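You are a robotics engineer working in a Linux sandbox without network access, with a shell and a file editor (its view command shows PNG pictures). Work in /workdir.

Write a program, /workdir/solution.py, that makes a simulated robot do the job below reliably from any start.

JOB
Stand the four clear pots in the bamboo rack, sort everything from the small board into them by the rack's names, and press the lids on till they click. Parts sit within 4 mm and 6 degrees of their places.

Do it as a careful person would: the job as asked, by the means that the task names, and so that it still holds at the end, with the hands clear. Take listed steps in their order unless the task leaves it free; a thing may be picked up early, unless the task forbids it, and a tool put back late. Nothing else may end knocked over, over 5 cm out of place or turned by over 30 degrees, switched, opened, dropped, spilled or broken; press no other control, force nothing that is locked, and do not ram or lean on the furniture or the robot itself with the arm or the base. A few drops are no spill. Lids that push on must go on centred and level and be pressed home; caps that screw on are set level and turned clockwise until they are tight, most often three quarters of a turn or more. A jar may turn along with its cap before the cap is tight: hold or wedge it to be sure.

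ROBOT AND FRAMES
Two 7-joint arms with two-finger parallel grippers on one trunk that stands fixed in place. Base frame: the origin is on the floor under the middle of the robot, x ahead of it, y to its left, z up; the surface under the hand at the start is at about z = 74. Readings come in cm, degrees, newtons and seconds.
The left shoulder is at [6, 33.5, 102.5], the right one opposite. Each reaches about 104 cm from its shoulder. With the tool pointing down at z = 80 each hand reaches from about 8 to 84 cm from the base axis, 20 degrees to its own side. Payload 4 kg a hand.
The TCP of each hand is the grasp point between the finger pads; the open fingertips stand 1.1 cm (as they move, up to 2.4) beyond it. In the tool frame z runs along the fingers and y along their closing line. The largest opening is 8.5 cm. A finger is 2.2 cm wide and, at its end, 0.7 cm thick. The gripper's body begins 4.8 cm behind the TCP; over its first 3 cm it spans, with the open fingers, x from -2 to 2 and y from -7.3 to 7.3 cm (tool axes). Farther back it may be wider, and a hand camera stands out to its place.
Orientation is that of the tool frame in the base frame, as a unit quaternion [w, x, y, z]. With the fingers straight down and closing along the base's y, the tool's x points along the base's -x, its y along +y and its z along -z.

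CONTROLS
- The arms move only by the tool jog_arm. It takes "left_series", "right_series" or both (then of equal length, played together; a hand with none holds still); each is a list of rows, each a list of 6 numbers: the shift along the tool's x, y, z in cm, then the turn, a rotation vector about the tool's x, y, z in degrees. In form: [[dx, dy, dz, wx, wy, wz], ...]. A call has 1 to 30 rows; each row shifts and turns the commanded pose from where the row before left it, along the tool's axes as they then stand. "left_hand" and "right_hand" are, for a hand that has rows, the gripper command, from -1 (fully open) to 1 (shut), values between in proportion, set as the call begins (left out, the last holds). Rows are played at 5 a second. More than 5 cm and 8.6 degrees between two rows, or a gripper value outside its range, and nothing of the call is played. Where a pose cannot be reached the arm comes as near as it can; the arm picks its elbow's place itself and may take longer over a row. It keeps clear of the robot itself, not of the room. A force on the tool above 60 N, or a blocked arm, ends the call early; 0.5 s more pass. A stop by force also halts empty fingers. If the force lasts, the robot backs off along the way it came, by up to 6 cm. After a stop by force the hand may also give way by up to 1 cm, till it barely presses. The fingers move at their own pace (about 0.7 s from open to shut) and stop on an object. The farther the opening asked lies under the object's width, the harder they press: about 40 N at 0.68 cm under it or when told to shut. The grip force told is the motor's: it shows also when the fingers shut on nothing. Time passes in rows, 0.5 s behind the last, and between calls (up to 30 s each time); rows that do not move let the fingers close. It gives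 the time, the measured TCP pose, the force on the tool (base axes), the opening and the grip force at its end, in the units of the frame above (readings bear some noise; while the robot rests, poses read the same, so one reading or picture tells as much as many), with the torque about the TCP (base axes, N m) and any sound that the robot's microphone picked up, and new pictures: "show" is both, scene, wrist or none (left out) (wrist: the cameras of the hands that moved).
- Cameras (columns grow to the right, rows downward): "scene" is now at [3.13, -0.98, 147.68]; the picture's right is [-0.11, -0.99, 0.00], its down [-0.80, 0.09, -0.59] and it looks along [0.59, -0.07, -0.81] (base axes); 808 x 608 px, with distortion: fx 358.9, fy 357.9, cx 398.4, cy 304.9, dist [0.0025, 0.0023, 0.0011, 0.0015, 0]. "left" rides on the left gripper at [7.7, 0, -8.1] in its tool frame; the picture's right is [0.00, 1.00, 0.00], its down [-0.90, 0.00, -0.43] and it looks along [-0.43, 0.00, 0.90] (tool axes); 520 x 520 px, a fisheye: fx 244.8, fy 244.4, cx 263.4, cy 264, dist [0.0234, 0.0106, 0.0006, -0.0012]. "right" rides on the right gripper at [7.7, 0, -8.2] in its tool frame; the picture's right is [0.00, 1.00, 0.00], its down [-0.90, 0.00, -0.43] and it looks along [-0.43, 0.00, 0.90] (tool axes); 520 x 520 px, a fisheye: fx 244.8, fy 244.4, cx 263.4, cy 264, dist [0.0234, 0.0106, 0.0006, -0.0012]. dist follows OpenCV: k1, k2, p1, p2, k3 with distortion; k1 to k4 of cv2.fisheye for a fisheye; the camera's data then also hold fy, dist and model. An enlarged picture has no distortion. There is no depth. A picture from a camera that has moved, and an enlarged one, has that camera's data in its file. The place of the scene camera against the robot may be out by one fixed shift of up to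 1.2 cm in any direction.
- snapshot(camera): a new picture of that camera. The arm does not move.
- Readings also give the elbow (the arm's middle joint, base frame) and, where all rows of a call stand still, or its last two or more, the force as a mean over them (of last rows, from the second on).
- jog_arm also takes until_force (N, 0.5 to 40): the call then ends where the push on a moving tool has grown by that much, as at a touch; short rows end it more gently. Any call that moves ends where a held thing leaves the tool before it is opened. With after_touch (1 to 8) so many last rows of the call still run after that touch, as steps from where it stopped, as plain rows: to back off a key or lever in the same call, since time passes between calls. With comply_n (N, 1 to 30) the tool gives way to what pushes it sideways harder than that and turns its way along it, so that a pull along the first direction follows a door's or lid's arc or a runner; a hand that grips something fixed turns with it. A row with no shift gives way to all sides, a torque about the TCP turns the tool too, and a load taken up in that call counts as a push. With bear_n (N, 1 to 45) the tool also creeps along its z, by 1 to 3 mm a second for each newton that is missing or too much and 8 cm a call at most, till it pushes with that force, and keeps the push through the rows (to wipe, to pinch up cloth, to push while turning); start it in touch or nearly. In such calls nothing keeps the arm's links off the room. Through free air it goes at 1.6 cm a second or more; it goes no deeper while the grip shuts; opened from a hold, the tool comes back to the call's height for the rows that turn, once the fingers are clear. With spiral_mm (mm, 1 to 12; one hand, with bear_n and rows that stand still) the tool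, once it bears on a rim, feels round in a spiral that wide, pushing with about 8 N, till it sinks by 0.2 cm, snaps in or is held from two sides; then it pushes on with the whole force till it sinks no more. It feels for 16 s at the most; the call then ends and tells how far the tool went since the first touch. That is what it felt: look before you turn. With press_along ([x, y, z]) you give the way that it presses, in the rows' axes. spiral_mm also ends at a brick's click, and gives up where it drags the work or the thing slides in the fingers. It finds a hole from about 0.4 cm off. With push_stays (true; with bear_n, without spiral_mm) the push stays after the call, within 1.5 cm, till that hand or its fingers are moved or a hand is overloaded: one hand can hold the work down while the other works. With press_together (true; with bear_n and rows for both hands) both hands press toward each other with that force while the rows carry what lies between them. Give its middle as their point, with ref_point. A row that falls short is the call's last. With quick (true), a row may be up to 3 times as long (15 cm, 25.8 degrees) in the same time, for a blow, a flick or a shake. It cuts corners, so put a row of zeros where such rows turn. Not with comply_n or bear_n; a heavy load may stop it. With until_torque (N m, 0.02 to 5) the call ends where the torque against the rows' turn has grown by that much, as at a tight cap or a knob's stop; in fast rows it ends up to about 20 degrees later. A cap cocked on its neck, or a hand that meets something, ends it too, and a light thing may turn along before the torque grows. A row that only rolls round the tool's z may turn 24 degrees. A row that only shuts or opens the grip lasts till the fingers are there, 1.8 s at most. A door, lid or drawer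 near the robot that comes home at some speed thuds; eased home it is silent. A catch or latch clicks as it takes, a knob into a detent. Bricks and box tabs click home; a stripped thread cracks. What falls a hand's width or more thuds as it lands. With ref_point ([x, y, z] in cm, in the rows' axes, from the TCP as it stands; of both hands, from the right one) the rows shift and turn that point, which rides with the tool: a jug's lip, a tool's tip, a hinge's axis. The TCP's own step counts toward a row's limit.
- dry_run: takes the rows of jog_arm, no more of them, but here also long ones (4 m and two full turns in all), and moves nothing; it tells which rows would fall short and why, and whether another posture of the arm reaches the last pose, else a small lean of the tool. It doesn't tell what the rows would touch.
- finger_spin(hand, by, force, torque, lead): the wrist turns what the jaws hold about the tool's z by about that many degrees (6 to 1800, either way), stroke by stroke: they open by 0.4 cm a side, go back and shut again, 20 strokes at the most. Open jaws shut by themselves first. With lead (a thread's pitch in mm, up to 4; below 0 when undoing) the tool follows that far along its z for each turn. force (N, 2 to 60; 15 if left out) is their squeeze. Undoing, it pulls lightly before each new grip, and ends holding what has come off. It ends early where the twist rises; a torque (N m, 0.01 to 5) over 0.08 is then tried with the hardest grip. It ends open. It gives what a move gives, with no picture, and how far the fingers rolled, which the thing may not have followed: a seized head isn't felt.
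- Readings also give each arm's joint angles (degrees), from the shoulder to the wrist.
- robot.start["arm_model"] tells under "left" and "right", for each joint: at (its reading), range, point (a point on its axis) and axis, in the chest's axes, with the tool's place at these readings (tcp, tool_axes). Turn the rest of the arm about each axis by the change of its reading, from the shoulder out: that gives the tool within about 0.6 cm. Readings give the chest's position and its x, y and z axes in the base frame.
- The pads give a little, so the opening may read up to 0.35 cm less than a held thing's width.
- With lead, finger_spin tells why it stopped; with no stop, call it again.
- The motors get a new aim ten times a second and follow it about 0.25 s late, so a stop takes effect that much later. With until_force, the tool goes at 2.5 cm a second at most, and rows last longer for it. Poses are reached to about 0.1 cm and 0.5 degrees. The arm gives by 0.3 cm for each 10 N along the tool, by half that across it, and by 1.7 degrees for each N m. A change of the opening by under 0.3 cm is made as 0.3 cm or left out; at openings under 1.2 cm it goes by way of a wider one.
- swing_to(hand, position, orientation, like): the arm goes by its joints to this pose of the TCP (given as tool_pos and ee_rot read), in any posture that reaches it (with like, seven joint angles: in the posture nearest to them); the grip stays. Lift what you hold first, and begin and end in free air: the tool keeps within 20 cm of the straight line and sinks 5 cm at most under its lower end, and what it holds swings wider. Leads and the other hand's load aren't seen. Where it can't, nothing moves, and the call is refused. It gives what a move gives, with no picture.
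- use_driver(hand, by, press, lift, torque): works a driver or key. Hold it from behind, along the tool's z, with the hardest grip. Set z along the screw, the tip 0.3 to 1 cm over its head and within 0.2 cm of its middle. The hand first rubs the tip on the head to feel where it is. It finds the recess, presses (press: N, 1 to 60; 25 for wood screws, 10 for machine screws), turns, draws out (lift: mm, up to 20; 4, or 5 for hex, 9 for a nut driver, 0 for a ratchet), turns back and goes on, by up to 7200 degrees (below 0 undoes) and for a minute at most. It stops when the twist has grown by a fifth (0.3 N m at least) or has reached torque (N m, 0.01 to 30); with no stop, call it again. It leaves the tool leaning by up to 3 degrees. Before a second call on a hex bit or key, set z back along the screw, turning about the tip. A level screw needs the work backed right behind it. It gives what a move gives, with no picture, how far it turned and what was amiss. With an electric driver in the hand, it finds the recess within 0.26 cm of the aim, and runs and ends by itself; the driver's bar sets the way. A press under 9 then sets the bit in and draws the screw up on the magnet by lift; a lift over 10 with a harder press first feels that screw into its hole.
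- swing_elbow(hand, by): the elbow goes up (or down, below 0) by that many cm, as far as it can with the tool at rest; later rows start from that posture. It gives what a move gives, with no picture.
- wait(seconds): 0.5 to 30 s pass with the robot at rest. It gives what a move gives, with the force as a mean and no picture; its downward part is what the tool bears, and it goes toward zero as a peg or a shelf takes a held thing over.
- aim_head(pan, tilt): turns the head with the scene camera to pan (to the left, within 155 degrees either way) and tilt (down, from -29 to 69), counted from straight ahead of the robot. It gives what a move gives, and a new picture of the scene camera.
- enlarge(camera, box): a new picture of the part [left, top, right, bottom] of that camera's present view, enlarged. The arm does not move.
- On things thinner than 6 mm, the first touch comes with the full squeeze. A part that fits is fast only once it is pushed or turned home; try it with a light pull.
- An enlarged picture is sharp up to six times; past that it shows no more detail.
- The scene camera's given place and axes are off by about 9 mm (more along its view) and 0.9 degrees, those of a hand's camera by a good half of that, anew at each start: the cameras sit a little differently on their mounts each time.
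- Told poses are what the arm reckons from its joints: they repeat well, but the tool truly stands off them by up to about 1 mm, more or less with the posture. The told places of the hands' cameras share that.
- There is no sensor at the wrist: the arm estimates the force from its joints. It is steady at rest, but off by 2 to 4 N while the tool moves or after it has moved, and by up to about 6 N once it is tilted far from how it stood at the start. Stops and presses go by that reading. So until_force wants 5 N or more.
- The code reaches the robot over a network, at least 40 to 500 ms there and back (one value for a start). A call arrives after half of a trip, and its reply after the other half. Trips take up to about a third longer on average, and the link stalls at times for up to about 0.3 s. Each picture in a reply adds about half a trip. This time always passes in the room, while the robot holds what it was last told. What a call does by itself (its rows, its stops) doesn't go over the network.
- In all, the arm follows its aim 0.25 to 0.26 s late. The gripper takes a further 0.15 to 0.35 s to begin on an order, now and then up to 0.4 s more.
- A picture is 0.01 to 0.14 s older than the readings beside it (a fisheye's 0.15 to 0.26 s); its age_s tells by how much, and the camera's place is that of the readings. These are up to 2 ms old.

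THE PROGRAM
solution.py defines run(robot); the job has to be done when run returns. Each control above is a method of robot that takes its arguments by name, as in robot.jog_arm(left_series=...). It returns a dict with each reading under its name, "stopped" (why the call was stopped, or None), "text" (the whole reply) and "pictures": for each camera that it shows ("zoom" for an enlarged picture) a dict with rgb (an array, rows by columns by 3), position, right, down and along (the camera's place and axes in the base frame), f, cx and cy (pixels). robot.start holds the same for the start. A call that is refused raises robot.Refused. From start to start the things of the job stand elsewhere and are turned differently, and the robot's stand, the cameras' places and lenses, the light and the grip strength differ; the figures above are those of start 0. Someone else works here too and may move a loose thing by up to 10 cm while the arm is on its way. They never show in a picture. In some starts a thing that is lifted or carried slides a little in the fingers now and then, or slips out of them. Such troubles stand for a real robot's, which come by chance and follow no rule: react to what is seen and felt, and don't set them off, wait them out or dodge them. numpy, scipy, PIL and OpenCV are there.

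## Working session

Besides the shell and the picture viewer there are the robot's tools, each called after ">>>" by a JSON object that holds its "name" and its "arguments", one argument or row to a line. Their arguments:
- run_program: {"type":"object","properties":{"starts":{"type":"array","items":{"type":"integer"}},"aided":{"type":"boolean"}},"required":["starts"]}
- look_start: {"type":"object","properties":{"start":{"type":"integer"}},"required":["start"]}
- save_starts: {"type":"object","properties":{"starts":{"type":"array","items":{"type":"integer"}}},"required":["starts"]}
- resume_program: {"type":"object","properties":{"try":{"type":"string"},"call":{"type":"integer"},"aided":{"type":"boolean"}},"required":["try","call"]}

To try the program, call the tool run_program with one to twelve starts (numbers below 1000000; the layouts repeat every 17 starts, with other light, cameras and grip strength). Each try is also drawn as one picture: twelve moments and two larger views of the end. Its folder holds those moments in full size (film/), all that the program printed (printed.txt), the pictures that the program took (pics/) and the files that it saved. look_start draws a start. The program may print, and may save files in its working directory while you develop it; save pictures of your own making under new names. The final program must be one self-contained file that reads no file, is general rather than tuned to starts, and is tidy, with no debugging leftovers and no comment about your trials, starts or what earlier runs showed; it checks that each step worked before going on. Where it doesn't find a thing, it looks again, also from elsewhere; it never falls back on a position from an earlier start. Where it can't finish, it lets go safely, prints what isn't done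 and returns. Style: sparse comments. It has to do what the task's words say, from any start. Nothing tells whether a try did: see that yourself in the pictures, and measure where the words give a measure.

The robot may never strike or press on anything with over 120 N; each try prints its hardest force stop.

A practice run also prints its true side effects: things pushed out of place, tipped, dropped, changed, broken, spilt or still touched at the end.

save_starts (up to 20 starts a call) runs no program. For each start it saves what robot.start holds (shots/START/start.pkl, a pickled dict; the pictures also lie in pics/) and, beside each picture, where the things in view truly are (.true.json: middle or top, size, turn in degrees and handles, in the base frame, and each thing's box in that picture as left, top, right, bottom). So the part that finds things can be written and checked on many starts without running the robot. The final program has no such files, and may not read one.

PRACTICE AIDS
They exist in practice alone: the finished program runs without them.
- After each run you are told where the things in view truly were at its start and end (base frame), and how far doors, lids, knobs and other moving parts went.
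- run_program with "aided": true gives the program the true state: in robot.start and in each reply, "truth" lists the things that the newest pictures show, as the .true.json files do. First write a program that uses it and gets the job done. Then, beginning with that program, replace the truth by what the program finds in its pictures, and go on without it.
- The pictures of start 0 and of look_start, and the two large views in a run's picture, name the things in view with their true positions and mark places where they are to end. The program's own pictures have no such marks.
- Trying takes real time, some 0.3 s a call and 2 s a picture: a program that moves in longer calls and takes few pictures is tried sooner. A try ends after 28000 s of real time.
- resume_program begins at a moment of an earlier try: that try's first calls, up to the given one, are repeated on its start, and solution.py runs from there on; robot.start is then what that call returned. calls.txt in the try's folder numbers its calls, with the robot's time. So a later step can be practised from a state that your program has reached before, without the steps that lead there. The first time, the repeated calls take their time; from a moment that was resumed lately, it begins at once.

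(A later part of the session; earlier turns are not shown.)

```bash
cd /workdir/dev && wc -l parts/*.py && cat parts/10_head.py parts/20_camera.py
```

```text
  173 parts/10_head.py
  160 parts/20_camera.py
  176 parts/30_fit.py
  175 parts/40_find.py
  133 parts/50_world.py
  198 parts/60_arm.py
  183 parts/70_plan.py
  129 parts/75_eyes.py
  248 parts/80_job.py
 1575 total
"""Stand four pots in the rack, sort the vegetables into them by name, and press the lids on.

Lengths are in cm and angles in degrees, in the robot's base frame unless said otherwise.
"""
from collections import Counter
from contextlib import suppress
from dataclasses import dataclass, field, replace
from itertools import product

import cv2
import numpy as np
from numpy.linalg import norm
from scipy import ndimage, optimize

HANDS = ("left", "right")
SIDE = {"left": 1, "right": -1}
UP = np.array([0.0, 0.0, 1.0])
FINGERS_DOWN = np.diag([-1.0, 1.0, -1.0])
FULL_OPENING = 8.5
STILL = [0.0] * 6
WRIST, LINK_RADIUS, JOINT_MARGIN = 31.0, 6.8, 15.0
HOME = {"left": ((50, 46, 112), 50, [-25, 21, -12, 68, 4, 92, 143]),
        "right": ((54, -34, 113), -45, [12, 24, 23, 62, -9, 96, 143])}
WAY_HOME = {"left": (50, 44, 112), "right": (50, -22, 110)}
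WIDE_BERTH = 0.8
TRIES = 4
HOVER = 7.0
FISHEYE_EDGE = 1.15
TABLE_GUESS = 74.0
WORK_AREA = (26.0, 98.0), (-62.0, 54.0)

RACK_HALF, RACK_HEIGHT = (21.0, 6.6), 2.0
WELL_ALONG, WELL_BACK = (-15.3, -5.1, 5.1, 15.3), 1.1
WELLS = range(len(WELL_ALONG))
WELL_RADIUS, WELL_BEVEL, WELL_FLOOR = 4.42, 0.2, 0.6
STRIP_HALF, STRIP_MIDDLE = (20.45, 1.03), -5.07
BOARD_HALF, BOARD_HEIGHT = (10.7, 9.7), 1.4
RIM_RADIUS, RIM_HEIGHT, RIM_THICKNESS = 4.37, 5.3, 0.3
FOOT_RADIUS, POT_FLOOR = 4.2, 0.4
LID_RADIUS, LID_THICKNESS, PLUG_DEPTH = 4.7, 0.35, 0.6
KNOB_RADIUS, KNOB_TOP = 1.2, 2.7
SHEET_HALF, SHEET_HEIGHT, SHEET_LEAN, SHEET_DEPTH = 21.0, 30.0, 15.0, 22.0

WANTED = {"onion": 3, "jalapeno": 2, "thyme": 1, "scallion": 1}
EXPECTED = {"pot": len(WELLS), "lid": len(WELLS), **WANTED}
HALF_SIZE = {"onion": (1.6, 1.6, 1.6), "jalapeno": (3.0, 1.0, 1.0),
             "thyme": (3.3, 1.2, 0.9), "scallion": (2.7, 1.55, 1.05)}


class Setback(Exception):
    """A step did not work out; look again and choose anew."""


# ---------------------------------------------------------------- geometry

def unit(v):
    return v / np.maximum(norm(v, axis=-1, keepdims=True), 1e-9)


def turn(rotation_vector):
    return cv2.Rodrigues(np.radians(np.asarray(rotation_vector, float)))[0]


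def turn_vector(rotation):
    return np.degrees(cv2.Rodrigues(np.ascontiguousarray(rotation))[0].ravel())


def about_z(angle):
    return turn([0, 0, angle])


def heading(angle):
    return np.array([np.cos(np.radians(angle)), np.sin(np.radians(angle)), 0.0])


def bearing(v):
    return np.degrees(np.arctan2(v[1], v[0]))


def wrap(angle, span=360):
    return (angle + span / 2) % span - span / 2


def angle_between(a, b):
    return np.degrees(np.arccos(np.clip(unit(a) @ unit(b), -1, 1)))


def align(a, b):
    """The smallest rotation that takes direction a to direction b."""
    return turn(unit(np.cross(a, b)) * angle_between(a, b))


def at_height(p, z):
    return np.array([p[0], p[1], z])


def flat_distance(a, b):
    return float(norm(np.asarray(a)[:2] - np.asarray(b)[:2]))


def ring(count):
    a = np.linspace(0, 2 * np.pi, count, endpoint=False)
    return np.c_[np.cos(a), np.sin(a), np.zeros(count)]


@dataclass
class Pose:
    p: np.ndarray
    R: np.ndarray = field(default_factory=lambda: np.eye(3))

    def __matmul__(self, other):
        if isinstance(other, Pose):
            return Pose(self.p + self.R @ other.p, self.R @ other.R)
        return self.p + np.asarray(other, float) @ self.R.T

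    def inverse(self):
        return Pose(-self.R.T @ self.p, self.R.T)

    def shifted(self, by):
        return Pose(self.p + by, self.R)

    def raised_to(self, z):
        return Pose(at_height(self.p, max(z, self.p[2])), self.R)

    def nudged(self, x):
        """Shifted by x[:3] and turned by x[3:], both in the outer frame."""
        return Pose(self.p + x[:3], turn(x[3:6]) @ self.R)

    @property
    def axis(self):
        return self.R[:, 2]

    @property
    def tilt(self):
        return angle_between(self.axis, UP)


def hand_turn(yaw, roll=0, pitch=0):
    """Fingers down, then leant: pitch is about the closing line, roll tilts that line."""
    return about_z(yaw) @ turn([roll, pitch, 0]) @ FINGERS_DOWN


def yaw_and_lean(R):
    upright = align(R[:, 2], -UP) @ R
    yaw = bearing(-upright[:, 0])
    return yaw, turn_vector(about_z(-yaw) @ R @ FINGERS_DOWN)[:2]


def to_quaternion(R):
    v = np.radians(turn_vector(R))
    return [float(np.cos(norm(v) / 2))] + (unit(v) * np.sin(norm(v) / 2)).tolist()


def from_quaternion(q):
    v = np.array(q[1:], float)
    return turn(unit(v) * np.degrees(2 * np.arctan2(norm(v), q[0])))


@dataclass(eq=False)
class Thing:
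    """Origins: a pot's rim, a lid's seating face, the top of the rack or board, a piece's middle."""
    kind: str
    pose: Pose
    parts: tuple = ()

    @property
    def p(self):
        return self.pose.p


def fingertip(width):
    """How far the fingertips stand beyond the TCP at this opening."""
    return np.sqrt(5.75 ** 2 - (3.7 - (FULL_OPENING - width) / 2) ** 2) - 3.3


# ---------------------------------------------------------------- pictures

@dataclass
class Mount:
    """What is learnt about one camera: how it really sits, and its colour cast."""
    error: np.ndarray = field(default_factory=lambda: np.zeros(6))
    gain: np.ndarray = None


class View:
    """A picture with its geometry. Colours are scaled so that the table reads about (1, 1, 1)."""

    def __init__(self, picture, mount, table, tool=None):
        self.mount, self.tool = mount, tool
        self.told = Pose(np.array(picture["position"], float),
                         np.array([picture[name] for name in ("right", "down", "along")], float).T)
        self.focal = np.array([picture["f"], picture.get("fy", picture["f"])], float)
        self.centre = np.array([picture["cx"], picture["cy"]], float)
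        self.fisheye = picture.get("model") == "fisheye"
        self.dist = picture.get("dist")
        self.rgb = np.asarray(picture["rgb"], np.float32)
        self.valid = np.float32(picture.get("covered", np.ones(self.rgb.shape[:2])))
        if self.fisheye:
            pixels = np.indices(self.valid.shape)[::-1].transpose(1, 2, 0)
            self.valid[norm((pixels - self.centre) / self.focal, axis=2) > FISHEYE_EDGE] = 0
        if mount.gain is None:
            mount.gain = 1 / commonest_colour(self.sample(Chart(WORK_AREA, table, 1.0).points))
        burnt = picture.get("burnt", self.rgb[..., 0] > 248)
        self.rgb = self.rgb * mount.gain
        red, green, blue = np.moveaxis(self.rgb, -1, 0)
        red[burnt] = np.maximum(red, 1.4 * green - 0.4 * np.minimum(blue, green))[burnt]

    @property
    def pose(self):
        return self.told @ Pose(self.mount.error[:3], turn(self.mount.error[3:]))

    def bend(self, angle):
        return angle * (1 + sum(k * angle ** (2 * i + 2) for i, k in enumerate(self.dist)))

    def project(self, points):
        local = self.pose.inverse() @ points
        flat, depth = local[..., :2], local[..., 2:]
        if self.fisheye:
            off_axis = np.maximum(norm(flat, axis=-1, keepdims=True), 1e-9)
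            angle = np.minimum(np.arctan2(off_axis, depth), 1.6)
            return self.centre + self.focal * flat / off_axis * self.bend(angle)
        return self.centre + self.focal * flat / np.maximum(depth, 1e-3)

    def rays(self, pixels):
        flat = (np.asarray(pixels, float) - self.centre) / self.focal
        depth = np.ones(flat.shape[:-1] + (1,))
        if self.fisheye:
            angle = bent = np.maximum(norm(flat, axis=-1, keepdims=True), 1e-9)
            for _ in range(4):
                angle = angle * bent / self.bend(angle)
            flat, depth = flat / bent * np.sin(angle), np.cos(angle)
        return unit(np.concatenate([flat, depth], axis=-1)) @ self.pose.R.T

    def lookup(self, image, pixels):
        grid = pixels.astype(np.float32).reshape(-1, pixels.shape[-2], 2)
        values = cv2.remap(image, grid[..., 0], grid[..., 1], cv2.INTER_LINEAR)
        return values.reshape(pixels.shape[:-1] + image.shape[2:])

    def sample(self, points):
        return self.lookup(self.rgb, self.project(points))

    def shows(self, points):
        return self.lookup(self.valid, self.project(points)) > 0.99

    def onto(self, points, z):
        """Where the lines of sight through the points meet the level z."""
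        eye = self.pose.p
        points = np.asarray(points, float)
        return eye + (points - eye) * (z - eye[2]) / (points[..., 2:] - eye[2])

    def blank(self, points):
        outline = cv2.convexHull(self.project(points).round().astype(np.int32))
        cv2.fillConvexPoly(self.valid, outline, 0.0)

    def hide_gripper(self, width):
        """Ignore the part of a hand camera's picture that its own gripper fills."""
        inner, tip = width / 2, fingertip(width)
        finger = (-0.2, -0.3), (1.1, -0.3), (1.7, 0.7), (1.9, 4), (-0.2, 4)
        for side in (1, -1):
            self.blank(self.tool @ [(x, side * (inner + y), tip - z) for x in (-1.3, 1.3) for y, z in finger])
            self.blank(self.tool @ list(product([0], (side * inner, side * 9, side * 20), (-0.6, -8))))
        self.blank(self.tool @ list(product([0], (-8, 0, 8), (-3.6, -8))))


class Chart:
    """A level grid of points; rows run along x and columns along y."""

    def __init__(self, area, z, step):
        (x0, x1), (y0, y1) = area
        x, y = np.meshgrid(np.arange(x0, x1, step), np.arange(y0, y1, step), indexing="ij")
        self.points = np.dstack([x, y, np.full_like(x, z)])
        self.step, self.z = step, z

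    def at(self, row, column):
        return self.points[0, 0] + self.step * np.stack([row, column, np.zeros_like(row)], axis=-1)

    def cells(self, length):
        return max(1, round(length / self.step))


def around(p, reach):
    return (p[0] - reach, p[0] + reach), (p[1] - reach, p[1] + reach)


def stitch(tiles):
    """One evenly exposed picture from enlarged ones that share their camera's place."""
    f = tiles[0]["f"]
    corners = np.array([(np.array(corner) - [t["cx"], t["cy"]]) * f / t["f"] for t in tiles
                        for corner in ((0, 0), t["rgb"].shape[1::-1])])
    origin = corners.min(axis=0)
    width, height = np.ptp(corners, axis=0).astype(int)
    canvas, burnt = np.zeros((height, width, 3), np.float32), np.zeros((height, width), bool)
    for t in tiles:
        scale = f / t["f"]
        placing = np.c_[scale * np.eye(2), -origin - scale * np.array([t["cx"], t["cy"]])]
        layer = cv2.warpAffine(np.dstack([t["rgb"], np.ones(t["rgb"].shape[:2])]), placing, (width, height))
        rgb, covered = layer[..., :3], layer[..., 3] > 0.99
        shared = covered & (canvas.min(axis=2) > 30) & (rgb.min(axis=2) > 30)
        exposure = np.median(canvas[shared] / rgb[shared], axis=0) if shared.any() else 1.0
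        canvas[covered], burnt[covered] = rgb[covered] * exposure, rgb[covered, 0] > 248
    return dict(tiles[0], rgb=canvas, burnt=burnt, covered=canvas.any(axis=2), cx=-origin[0], cy=-origin[1])


def commonest_colour(rgb):
    colours = rgb[rgb.min(axis=-1) > 20]
    traits = np.log(colours) @ np.array([[1, 0, 0], [-1, -1, 0.15], [0, 1, 0]])
    trials = traits[::max(1, len(traits) // 300)]
    near = norm(trials[:, None] - traits, axis=2) < 0.04
    return np.median(colours[near[near.sum(axis=1).argmax()]], axis=0).astype(np.float32)


def blur(image, sigma):
    return cv2.GaussianBlur(image.astype(np.float32), (0, 0), sigma)


def disc(radius):
    return cv2.getStructuringElement(cv2.MORPH_ELLIPSE, (2 * radius + 1,) * 2)


def tidy(mask, close, cut):
    mask = cv2.morphologyEx(mask.astype(np.uint8), cv2.MORPH_CLOSE, disc(close))
    return cv2.morphologyEx(mask, cv2.MORPH_OPEN, disc(cut)) > 0


def blobs(mask):
    labels, count = ndimage.label(mask)
    return [labels == i + 1 for i in range(count)]


def peaks(score, least, spacing):
    rows, columns = np.nonzero((score >= least) & (score == ndimage.maximum_filter(score, 2 * spacing + 1)))
    order = np.argsort(-score[rows, columns])
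    return list(zip(rows[order], columns[order]))
```

```bash
cd /workdir/dev && cat parts/30_fit.py parts/40_find.py
```

```text
# ---------------------------------------------------------------- fitting outlines to pictures

RIDGE, ANY_STEP = "ridge", "any step"
TRACE_STEP = 0.04


def rectangle(half, spacing):
    points, outward = [], []
    for axis, side in product((0, 1), (1, -1)):
        for t in np.linspace(0.5 - half[1 - axis], half[1 - axis] - 0.5, max(4, int(2 * half[1 - axis] / spacing))):
            outward.append(side * np.eye(3)[axis])
            points.append(outward[-1] * half[axis] + t * np.eye(3)[1 - axis])
    return np.array(points), np.array(outward)


def outlines(thing, eye):
    """Edges in a thing's own frame: points, outward and upward directions, and the change of colour outward."""
    def silhouette(points, outward, bottom, top):
        near = np.sum((eye - points) * outward, axis=1) > 0
        return points + np.where(near, bottom, top)[:, None] * UP, outward, UP

    kind = thing.kind
    if thing.parts:
        return outlines(Thing(kind, thing.pose), eye) + [(points + part.p, *rest) for part in thing.parts
                                                        for points, *rest in outlines(part, eye - part.p)]
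    if kind == "pot":
        return [(RIM_RADIUS * ring(90), ring(90), UP, RIDGE)]
    if kind == "foot":
        return [(FOOT_RADIUS * ring(90), ring(90), UP, (-0.2, 0, -1.6))]
    if kind == "well":
        return [(WELL_RADIUS * ring(48), ring(48), UP, (0.3, 0.3, 0))]
    if kind == "lid":
        return [(*silhouette(LID_RADIUS * ring(90), ring(90), 0, LID_THICKNESS), (0.7, -0.7, 0))]
    if kind == "board":
        return [(*silhouette(*rectangle(BOARD_HALF, 0.8), -BOARD_HEIGHT, 0), (-0.4, 0, 0.4))]
    if kind == "rack":
        strip, outward = rectangle(STRIP_HALF, 0.8)
        return [(strip + [0, STRIP_MIDDLE, 0], outward, UP, (0, 0, -0.4)),
                (*silhouette(*rectangle(RACK_HALF, 1.2), -RACK_HEIGHT, 0), (-0.4, 0, 0.4))]
    outward = ring(48) @ align(UP, eye).T
    return [(HALF_SIZE[kind][0] * outward, outward, unit(eye), ANY_STEP)]


def contrast(rgb, look):
    """How strongly the sought edge shows at each place of profiles that run across it."""
    level = ndimage.uniform_filter1d(rgb.mean(axis=2), 15, axis=1) + 0.1
    if look == RIDGE:
        smooth = ndimage.gaussian_filter1d(rgb, 1.5, axis=1)
        before, after = (np.maximum(smooth - np.roll(smooth, shift, axis=1), 0) for shift in (7, -7))
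        return np.sqrt(before * after).max(axis=2) / level
    slope = 5 * ndimage.gaussian_filter1d(rgb, 2, axis=1, order=1)
    return (norm(slope, axis=2) / 2 if look == ANY_STEP else slope @ np.array(look)) / level


class Trace:
    """The edges that a picture shows near a thing's outline, measured square to the lines of sight."""

    def __init__(self, view, thing, reach):
        eye, pose = view.pose.p, thing.pose
        self.offsets = TRACE_STEP * np.arange(-int(reach / TRACE_STEP) - 10, int(reach / TRACE_STEP) + 11)
        parts = []
        for local, outward, up, look in outlines(thing, pose.inverse() @ eye):
            points, tangent = pose @ local, np.cross(up, outward) @ pose.R.T
            across = unit(np.cross(tangent, eye - points))
            across *= np.sign(np.sum(across * (outward @ pose.R.T), axis=1))[:, None]
            grid = points[:, None] + self.offsets[:, None] * across[:, None]
            rgb = sum(view.sample(grid + t * tangent[:, None]) for t in (-0.1, 0, 0.1)) / 3
            shown = ndimage.minimum_filter1d(view.shows(grid), 15, axis=1, mode="constant")
            parts.append((local, across, contrast(rgb, look) * shown, shown[:, len(self.offsets) // 2]))
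        self.local, self.across, strength, self.shown = map(np.concatenate, zip(*parts))
        self.points = pose @ self.local
        self.grain = 0.02 + 0.4 * norm(self.points - eye, axis=1) / view.focal[0]
        before, after = np.roll(strength, 1, axis=1), np.roll(strength, -1, axis=1)
        peak = (strength > 0.03) & (strength > before) & (strength >= after) & (before != 0) & (after != 0)
        self.index, place = np.nonzero(peak)
        self.offset = self.offsets[place] + TRACE_STEP / 2 * (after - before)[peak] / (2 * strength - before - after)[peak]
        self.weight = np.tanh(strength[peak] / 0.15)
        self.support = np.zeros_like(strength)
        self.support[peak] = self.weight
        self.support = ndimage.grey_dilation(self.support, structure=-0.05 * np.arange(-4, 5)[None] ** 2)

    def score(self, shifts):
        place = np.clip(np.round((shifts - self.offsets[0]) / TRACE_STEP), 0, len(self.offsets) - 1).astype(int)
        return self.support[np.arange(len(self.points)), place].sum(axis=-1)

    def close(self, shifts=0.0):
        """Weights of the edges that lie on the outline, once it is shifted so."""
        miss = (self.offset - (shifts + np.zeros(len(self.points)))[self.index]) / self.grain[self.index]
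        return self.weight * np.clip(1 - (miss / 3) ** 2, 0, 1) ** 2


@dataclass
class Fit:
    pose: Pose
    support: float
    shown: float
    spread: np.ndarray


def fit(view, thing, slack, about=None):
    """Move a thing onto its outline in the picture. slack: how far it may be off, along and round about's axes."""
    slack = np.array(slack, float)
    about = about or Pose(thing.p)
    random, x, pose = np.random.default_rng(0), np.zeros(6), thing.pose
    size = norm(outlines(thing, UP)[0][0], axis=1).max()
    wide = min(2.0, 2 * (slack[:2].max() + slack[2] / 4 + np.radians(slack[3:].max()) * size))
    for reach in (wide, 0.4, 0.2):
        trace = Trace(view, replace(thing, pose=pose), reach)
        if len(trace.index) < 8:
            return Fit(thing.pose, 0.0, 0.0, slack)
        moves = np.c_[trace.across @ about.R, np.radians(np.cross(trace.points - about.p, trace.across) @ about.R)] * slack
        rows, wanted = moves[trace.index], trace.offset + (moves @ x)[trace.index]
        here = moves @ x
        if reach > 0.2:
            picks = random.choice(len(rows), (1500, max(3, np.count_nonzero(slack))), p=trace.weight / trace.weight.sum())
            a, b = rows[picks] / 0.06, wanted[picks, None] / 0.06
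            trials = np.vstack([x, np.linalg.solve(a.mT @ a + np.eye(6), a.mT @ b)[..., 0]])
            x = trials[np.argmax(trace.score(trials @ moves.T - here) - 0.4 * np.sum(trials ** 2, axis=1))]
        for _ in range(5):
            weighted = rows.T * trace.close(moves @ x - here) / trace.grain[trace.index] ** 2 / 4
            information = weighted @ rows + np.eye(6)
            x = np.linalg.solve(information, weighted @ wanted)
        pose = about @ Pose(x[:3] * slack[:3], turn(x[3:] * slack[3:])) @ about.inverse() @ thing.pose
    support = trace.score(moves @ x - here) / max(trace.shown.sum(), 0.25 * len(trace.shown))
    return Fit(pose, support, trace.shown.mean(), slack * np.sqrt(np.diag(np.linalg.inv(information))))


def fit_freely(view, thing, across, depth, tilt):
    """Fit with slack across the line of sight, and along it as a share of the distance."""
    sight = view.pose.p - thing.p
    return fit(view, thing, (across, across, depth * norm(sight), tilt, tilt, tilt), Pose(thing.p, align(UP, sight)))


def sliding(cm, degrees=0.0):
    return cm, cm, 0, 0, 0, degrees


def calibrate(views, things, mounts):
    """Find the cameras' mounting errors from several views of the same things. Returns the things' change of height."""
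    def place(x):
        for mount, error in zip(mounts.values(), x[1:].reshape(-1, 6)):
            mount.error = error
        return [t.pose.nudged(np.r_[d[:2], x[0], 0, 0, d[5]]) for t, d in zip(things, x[1:].reshape(-1, 6)[len(mounts):])]

    def misses(x):
        poses, cameras = place(x), {id(view): view.pose.inverse() for view in views}
        return np.concatenate([np.sum(planes * (cameras[id(view)] @ poses[i] @ local), axis=1)
                               for view, i, local, planes in sightings] + [x / prior])

    prior = np.concatenate([[0.15]] + [np.repeat((0.9, 0.7) if name == "scene" else 0.4, (3, 3) if name == "scene" else 6)
                                       for name in mounts] + [np.full(6 * len(things), 3.0)])
    x = np.concatenate([[0.0]] + [mount.error for mount in mounts.values()] + [np.zeros(6 * len(things))])
    for slack in (1.0, 0.2):
        sightings = []
        for view, (i, pose) in product(views, enumerate(place(x))):
            seen = fit(view, replace(things[i], pose=pose), (slack, slack, slack / 2, slack / 2, slack / 2, slack))
            if seen.support > 0.4 and seen.shown > 0.4:
                trace = Trace(view, replace(things[i], pose=seen.pose), 0.2)
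                weight = trace.close()
                index, offset = trace.index[weight > 0.1], trace.offset[weight > 0.1]
                sight = unit(trace.points[index] + offset[:, None] * trace.across[index] - view.pose.p)
                planes = trace.across[index] - sight * np.sum(sight * trace.across[index], axis=1)[:, None]
                scale = np.sqrt(weight[weight > 0.1]) / trace.grain[index] / 2
                sightings.append((view, i, trace.local[index], planes @ view.pose.R * scale[:, None]))
        slopes = optimize.approx_fprime(x, misses, 1e-4)
        for spread in (np.inf, np.inf, 8, 4, 2, 1, 1):
            miss = misses(x)
            trust = 1 / np.sqrt(1 + (miss / spread) ** 2)
            trust[-len(x):] = 1
            x = x - np.linalg.lstsq(slopes * trust[:, None], miss * trust)[0]
    quality = np.median(np.abs(misses(x)))
    for thing, pose in zip(things, place(x)):
        thing.pose = pose
    return x[0], quality, len(sightings)


# ---------------------------------------------------------------- finding things

SURE = {"pot": 0.55, "lid": 0.5, "onion": 0.45, "rack": 0.4}


class Colours:
    """Which materials the colours could be."""

    def __init__(self, rgb):
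        red, self.light, blue = np.moveaxis(np.log(np.maximum(rgb, 0) + 0.04), -1, 0)
        self.red, self.blue = red, blue = red - self.light, blue - self.light
        self.wood = (red > 0.09) & (blue < -0.38)
        self.teal = (red < -0.35) & (blue > np.minimum(red + 0.1, -0.6))
        self.leaf = (red < 0.03 - 0.04 * (blue + 0.45)) & (blue < -0.42) & ~self.teal
        self.paper = (self.light + 2 * (red - blue) > 0.3) & (blue > -0.33) & (red > -0.05)
        self.cream = (blue < -0.12) & (blue > -0.5) & (red > -0.12) & (red < 0.02 - 0.25 * blue) & (self.light > -0.5)


def box(half_u, half_v, u0=0.0, v0=0.0):
    return lambda u, v: (np.abs(u - u0) < half_u) & (np.abs(v - v0) < half_v)


def frame(half_u, half_v, width):
    return lambda u, v: box(half_u + width, half_v + width)(u, v) & ~box(half_u, half_v)(u, v)


def band(inner, outer):
    return lambda u, v: (np.hypot(u, v) >= inner) & (np.hypot(u, v) < outer)


def matches(chart, layers, reach, least, spacing, yaws=(0,)):
    """Poses, best first, where the weighted means of (image, shape, weight) layers add up to enough."""
    x, y = chart.step * np.mgrid[-chart.cells(reach):chart.cells(reach) + 1, -chart.cells(reach):chart.cells(reach) + 1]
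    scores = np.zeros((len(yaws),) + chart.points.shape[:2], np.float32)
    for score, yaw in zip(scores, yaws):
        c, s, _ = heading(yaw)
        for image, shape, weight in layers:
            kernel = shape(c * x + s * y, c * y - s * x).astype(np.float32)
            score += cv2.filter2D(image.astype(np.float32), -1, weight * kernel / kernel.sum(), borderType=cv2.BORDER_CONSTANT)
    best, found = scores.max(axis=0), []
    for row, column in peaks(best, least, chart.cells(spacing / 2)):
        pose = Pose(chart.points[row, column], about_z(yaws[scores[:, row, column].argmax()]))
        if all(flat_distance(pose.p, other.p) > spacing for _, other in found):
            found.append((float(best[row, column]), pose))
    return found


def find_table(view, z):
    """The part of the work area that is table top, which is bluer than floor and wall."""
    chart = Chart(WORK_AREA, z, 0.25)
    blue = np.where(view.shows(chart.points), Colours(blur(view.sample(chart.points), 1)).blue, -0.3)
    edges = []
    for profile in np.percentile(blue, 85, axis=1), np.percentile(blue[chart.cells(20):], 85, axis=0):
        rise = (profile[4:] - profile[:-4])[:chart.cells(24)] * (profile[4:][:chart.cells(24)] > -0.1)
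        edges.append(rise.argmax() + 2 if rise.max() > 0.035 else 0)
    near, right, _ = chart.points[tuple(edges)]
    return (near, WORK_AREA[0][1]), (right, WORK_AREA[1][1])


def find_sheets(view, area, z):
    """Instruction sheets that stand on the table, each by the middle of its bottom edge."""
    chart = Chart(area, z, 0.4)
    colours = Colours(blur(view.sample(chart.points), 0.5))
    warmth = np.where(colours.wood, 0, colours.red - colours.blue)
    warmer, lighter = (ndimage.correlate1d(image, [-1, 0, 0, 0, 1], axis=0) for image in (warmth, colours.light))
    edge = np.clip(warmer / 0.07, -1, 1) * (lighter > 0) * view.shows(chart.points)
    paper = np.clip(warmth / 0.1, 0, 1)
    layers = [(edge, box(SHEET_HALF, 0.6), 1), (paper, box(SHEET_HALF, 1, v0=1.2), 2), (paper, box(SHEET_HALF + 2, 1, v0=1.2), -2)]
    return [Thing("sheet", pose) for _, pose in matches(chart, layers, 24, 0.45, 36, np.arange(-116, -63, 1.0))]


def read_labels(view, rack):
    """The name in front of each well, by likeness to the names written out."""
    v, u = np.mgrid[0.85:-0.85:-0.05, -4.7:4.7:0.05]
    likeness = []
    for along in WELL_ALONG:
        light = view.sample(rack.pose @ np.dstack([u + along, v + STRIP_MIDDLE, 0 * u])).mean(axis=2)
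        ink = 1 - light / blur(cv2.dilate(light, disc(12)), 8)
        likeness.append([max(cv2.matchTemplate(ink, written(name, width), cv2.TM_CCOEFF_NORMED).max()
                             for width in np.arange(0.9, 1.2, 0.02)) for name in WANTED])
    wells, names = optimize.linear_sum_assignment(likeness, maximize=True)
    return {list(WANTED)[name]: int(well) for well, name in zip(wells, names)}


def written(name, letter_width):
    page = np.zeros((200, 1000), np.uint8)
    cv2.putText(page, name.upper(), (20, 150), cv2.FONT_HERSHEY_SIMPLEX, 4, 255, 12)
    x, y, width, height = cv2.boundingRect(page)
    size = min(176, int(20 * letter_width * len(name))), 24
    word = cv2.resize(page[y:y + height, x:x + width], size, interpolation=cv2.INTER_AREA)
    return blur(np.pad(word, ((2, 2), ((180 - size[0]) // 2,) * 2)), 2)


def find_rack(view, area, z):
    chart = Chart(area, z + RACK_HEIGHT, 0.5)
    colours = Colours(blur(view.sample(chart.points), 0.5))
    layers = [(colours.wood | colours.teal, box(*RACK_HALF), 0.6), (colours.wood, frame(*RACK_HALF, 1.5), -0.6),
              (colours.paper, box(*STRIP_HALF, v0=STRIP_MIDDLE), 0.7), (colours.paper, box(*RACK_HALF), -0.5)]
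    return [pose for _, pose in matches(chart, layers, 24, 0.35, 30, range(-180, 1, 3))]


def find_board(view, area, z):
    chart = Chart(area, z + BOARD_HEIGHT, 0.5)
    wood = Colours(blur(view.sample(chart.points), 0.5)).wood
    layers = [(wood, box(*BOARD_HALF), 1), (wood, frame(*BOARD_HALF, 1.5), -1)]
    fits = [fit(view, Thing("board", pose), sliding(0.5, 2)) for _, pose in matches(chart, layers, 17, 0.55, 30, range(-90, 90, 3))]
    return next((Thing("board", seen.pose) for seen in fits if seen.support > 0.3), None)


def find_pots(view, area, z):
    chart = Chart(area, z + RIM_HEIGHT + WELL_FLOOR / 2, 0.12)
    rgb = blur(view.sample(chart.points), 0.7)
    ridge = np.tanh(cv2.morphologyEx(rgb, cv2.MORPH_TOPHAT, disc(3)).max(axis=2) / (rgb.mean(axis=2) + 0.1) / 0.15)
    layers = [(ridge, band(RIM_RADIUS - 0.2, RIM_RADIUS + 0.2), 1), (ridge, band(RIM_RADIUS - 1, RIM_RADIUS + 1), -1)]
    return confirmed(view, "pot", matches(chart, layers, 5.5, 0.1, 6)[:8])


def find_lids(view, area, z):
    chart = Chart(area, z, 0.25)
    teal = Colours(blur(view.sample(chart.points), 0.7)).teal
    layers = [(teal, band(0, LID_RADIUS - 0.2), 1), (teal, band(LID_RADIUS, LID_RADIUS + 1), -0.5)]
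    return confirmed(view, "lid", matches(chart, layers, 6, 0.55, 6))


def confirmed(view, kind, guesses):
    """The guesses whose outline shows, moved onto it."""
    fits = [fit_freely(view, Thing(kind, pose), 0.5, 0.03, 0 if kind == "onion" else 3) for _, pose in guesses]
    return [Thing(kind, seen.pose) for seen in fits if seen.support > SURE[kind] and seen.shown > 0.35]


def find_onions(view, area, z):
    chart = Chart(area, z + HALF_SIZE["onion"][2], 0.15)
    cream = Colours(blur(view.sample(chart.points), 1)).cream & view.shows(chart.points)
    layers = [(cream, band(0, 1.3), 1), (cream, band(2.2, 2.8), -0.5)]
    onions = confirmed(view, "onion", matches(chart, layers, 3, 0.4, 2)[:12])
    return [onion for i, onion in enumerate(onions) if all(flat_distance(onion.p, other.p) > 2 for other in onions[:i])]


def find_greens(view, area, z):
    """Jalapenos, thyme and scallions, each with its x axis along its length."""
    coarse = Chart(area, z + 1.0, 0.3)
    leaf = Colours(view.sample(coarse.points)).leaf & view.shows(coarse.points)
    found = []
    for _, spot in matches(coarse, [(leaf, band(0, 1.2), 1)], 1.5, 0.45, 2):
        if not any(covers(piece, spot.p, 0.4) for piece in found):
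            piece = shape_of_green(view, Chart(around(spot.p, 6.5), coarse.z, 0.13), found)
            found += [piece] if piece else []
    return found


def covers(piece, points, margin):
    local = piece.pose.inverse() @ points
    return box(*np.add(HALF_SIZE[piece.kind][:2], margin))(local[..., 0], local[..., 1])


def shape_of_green(view, chart, others):
    colours = Colours(blur(view.sample(chart.points), 0.8))
    free = view.shows(chart.points)
    for other in others:
        free &= ~covers(other, chart.points, 0.2)
    leaf = colours.leaf & free
    middle = leaf & (norm(chart.points - chart.points.mean(axis=(0, 1)), axis=2) < 1.8)
    if middle.sum() < 60:
        return None
    if np.percentile(colours.light[middle], 75) > 0.0:
        kind, white = "scallion", (colours.blue > -0.6) & (colours.light > 0.2) & (colours.red < 0.09) & (colours.blue < -0.06)
        layers = [(leaf, box(1.6, 1.6, -1.1), 1), (white | leaf, box(2.7, 1.6), 1), (leaf, frame(2.7, 1.6, 0.6), -1)]
    else:
        kind = "jalapeno" if np.median(colours.red[middle]) < -0.2 else "thyme"
        layers = [(leaf, box(2.7, 0.9), 1.5), (leaf, frame(2.9, 1.2, 0.7), -0.7)]
    poses = [pose for _, pose in matches(chart, layers, 4.2, 0.6, 3, range(0, 360 if kind == "scallion" else 180, 5))]
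    pieces = [Thing(kind, pose) for pose in poses if covers(Thing(kind, pose), chart.points.mean(axis=(0, 1)), 0.5)]
    return pieces[0] if pieces else None
```

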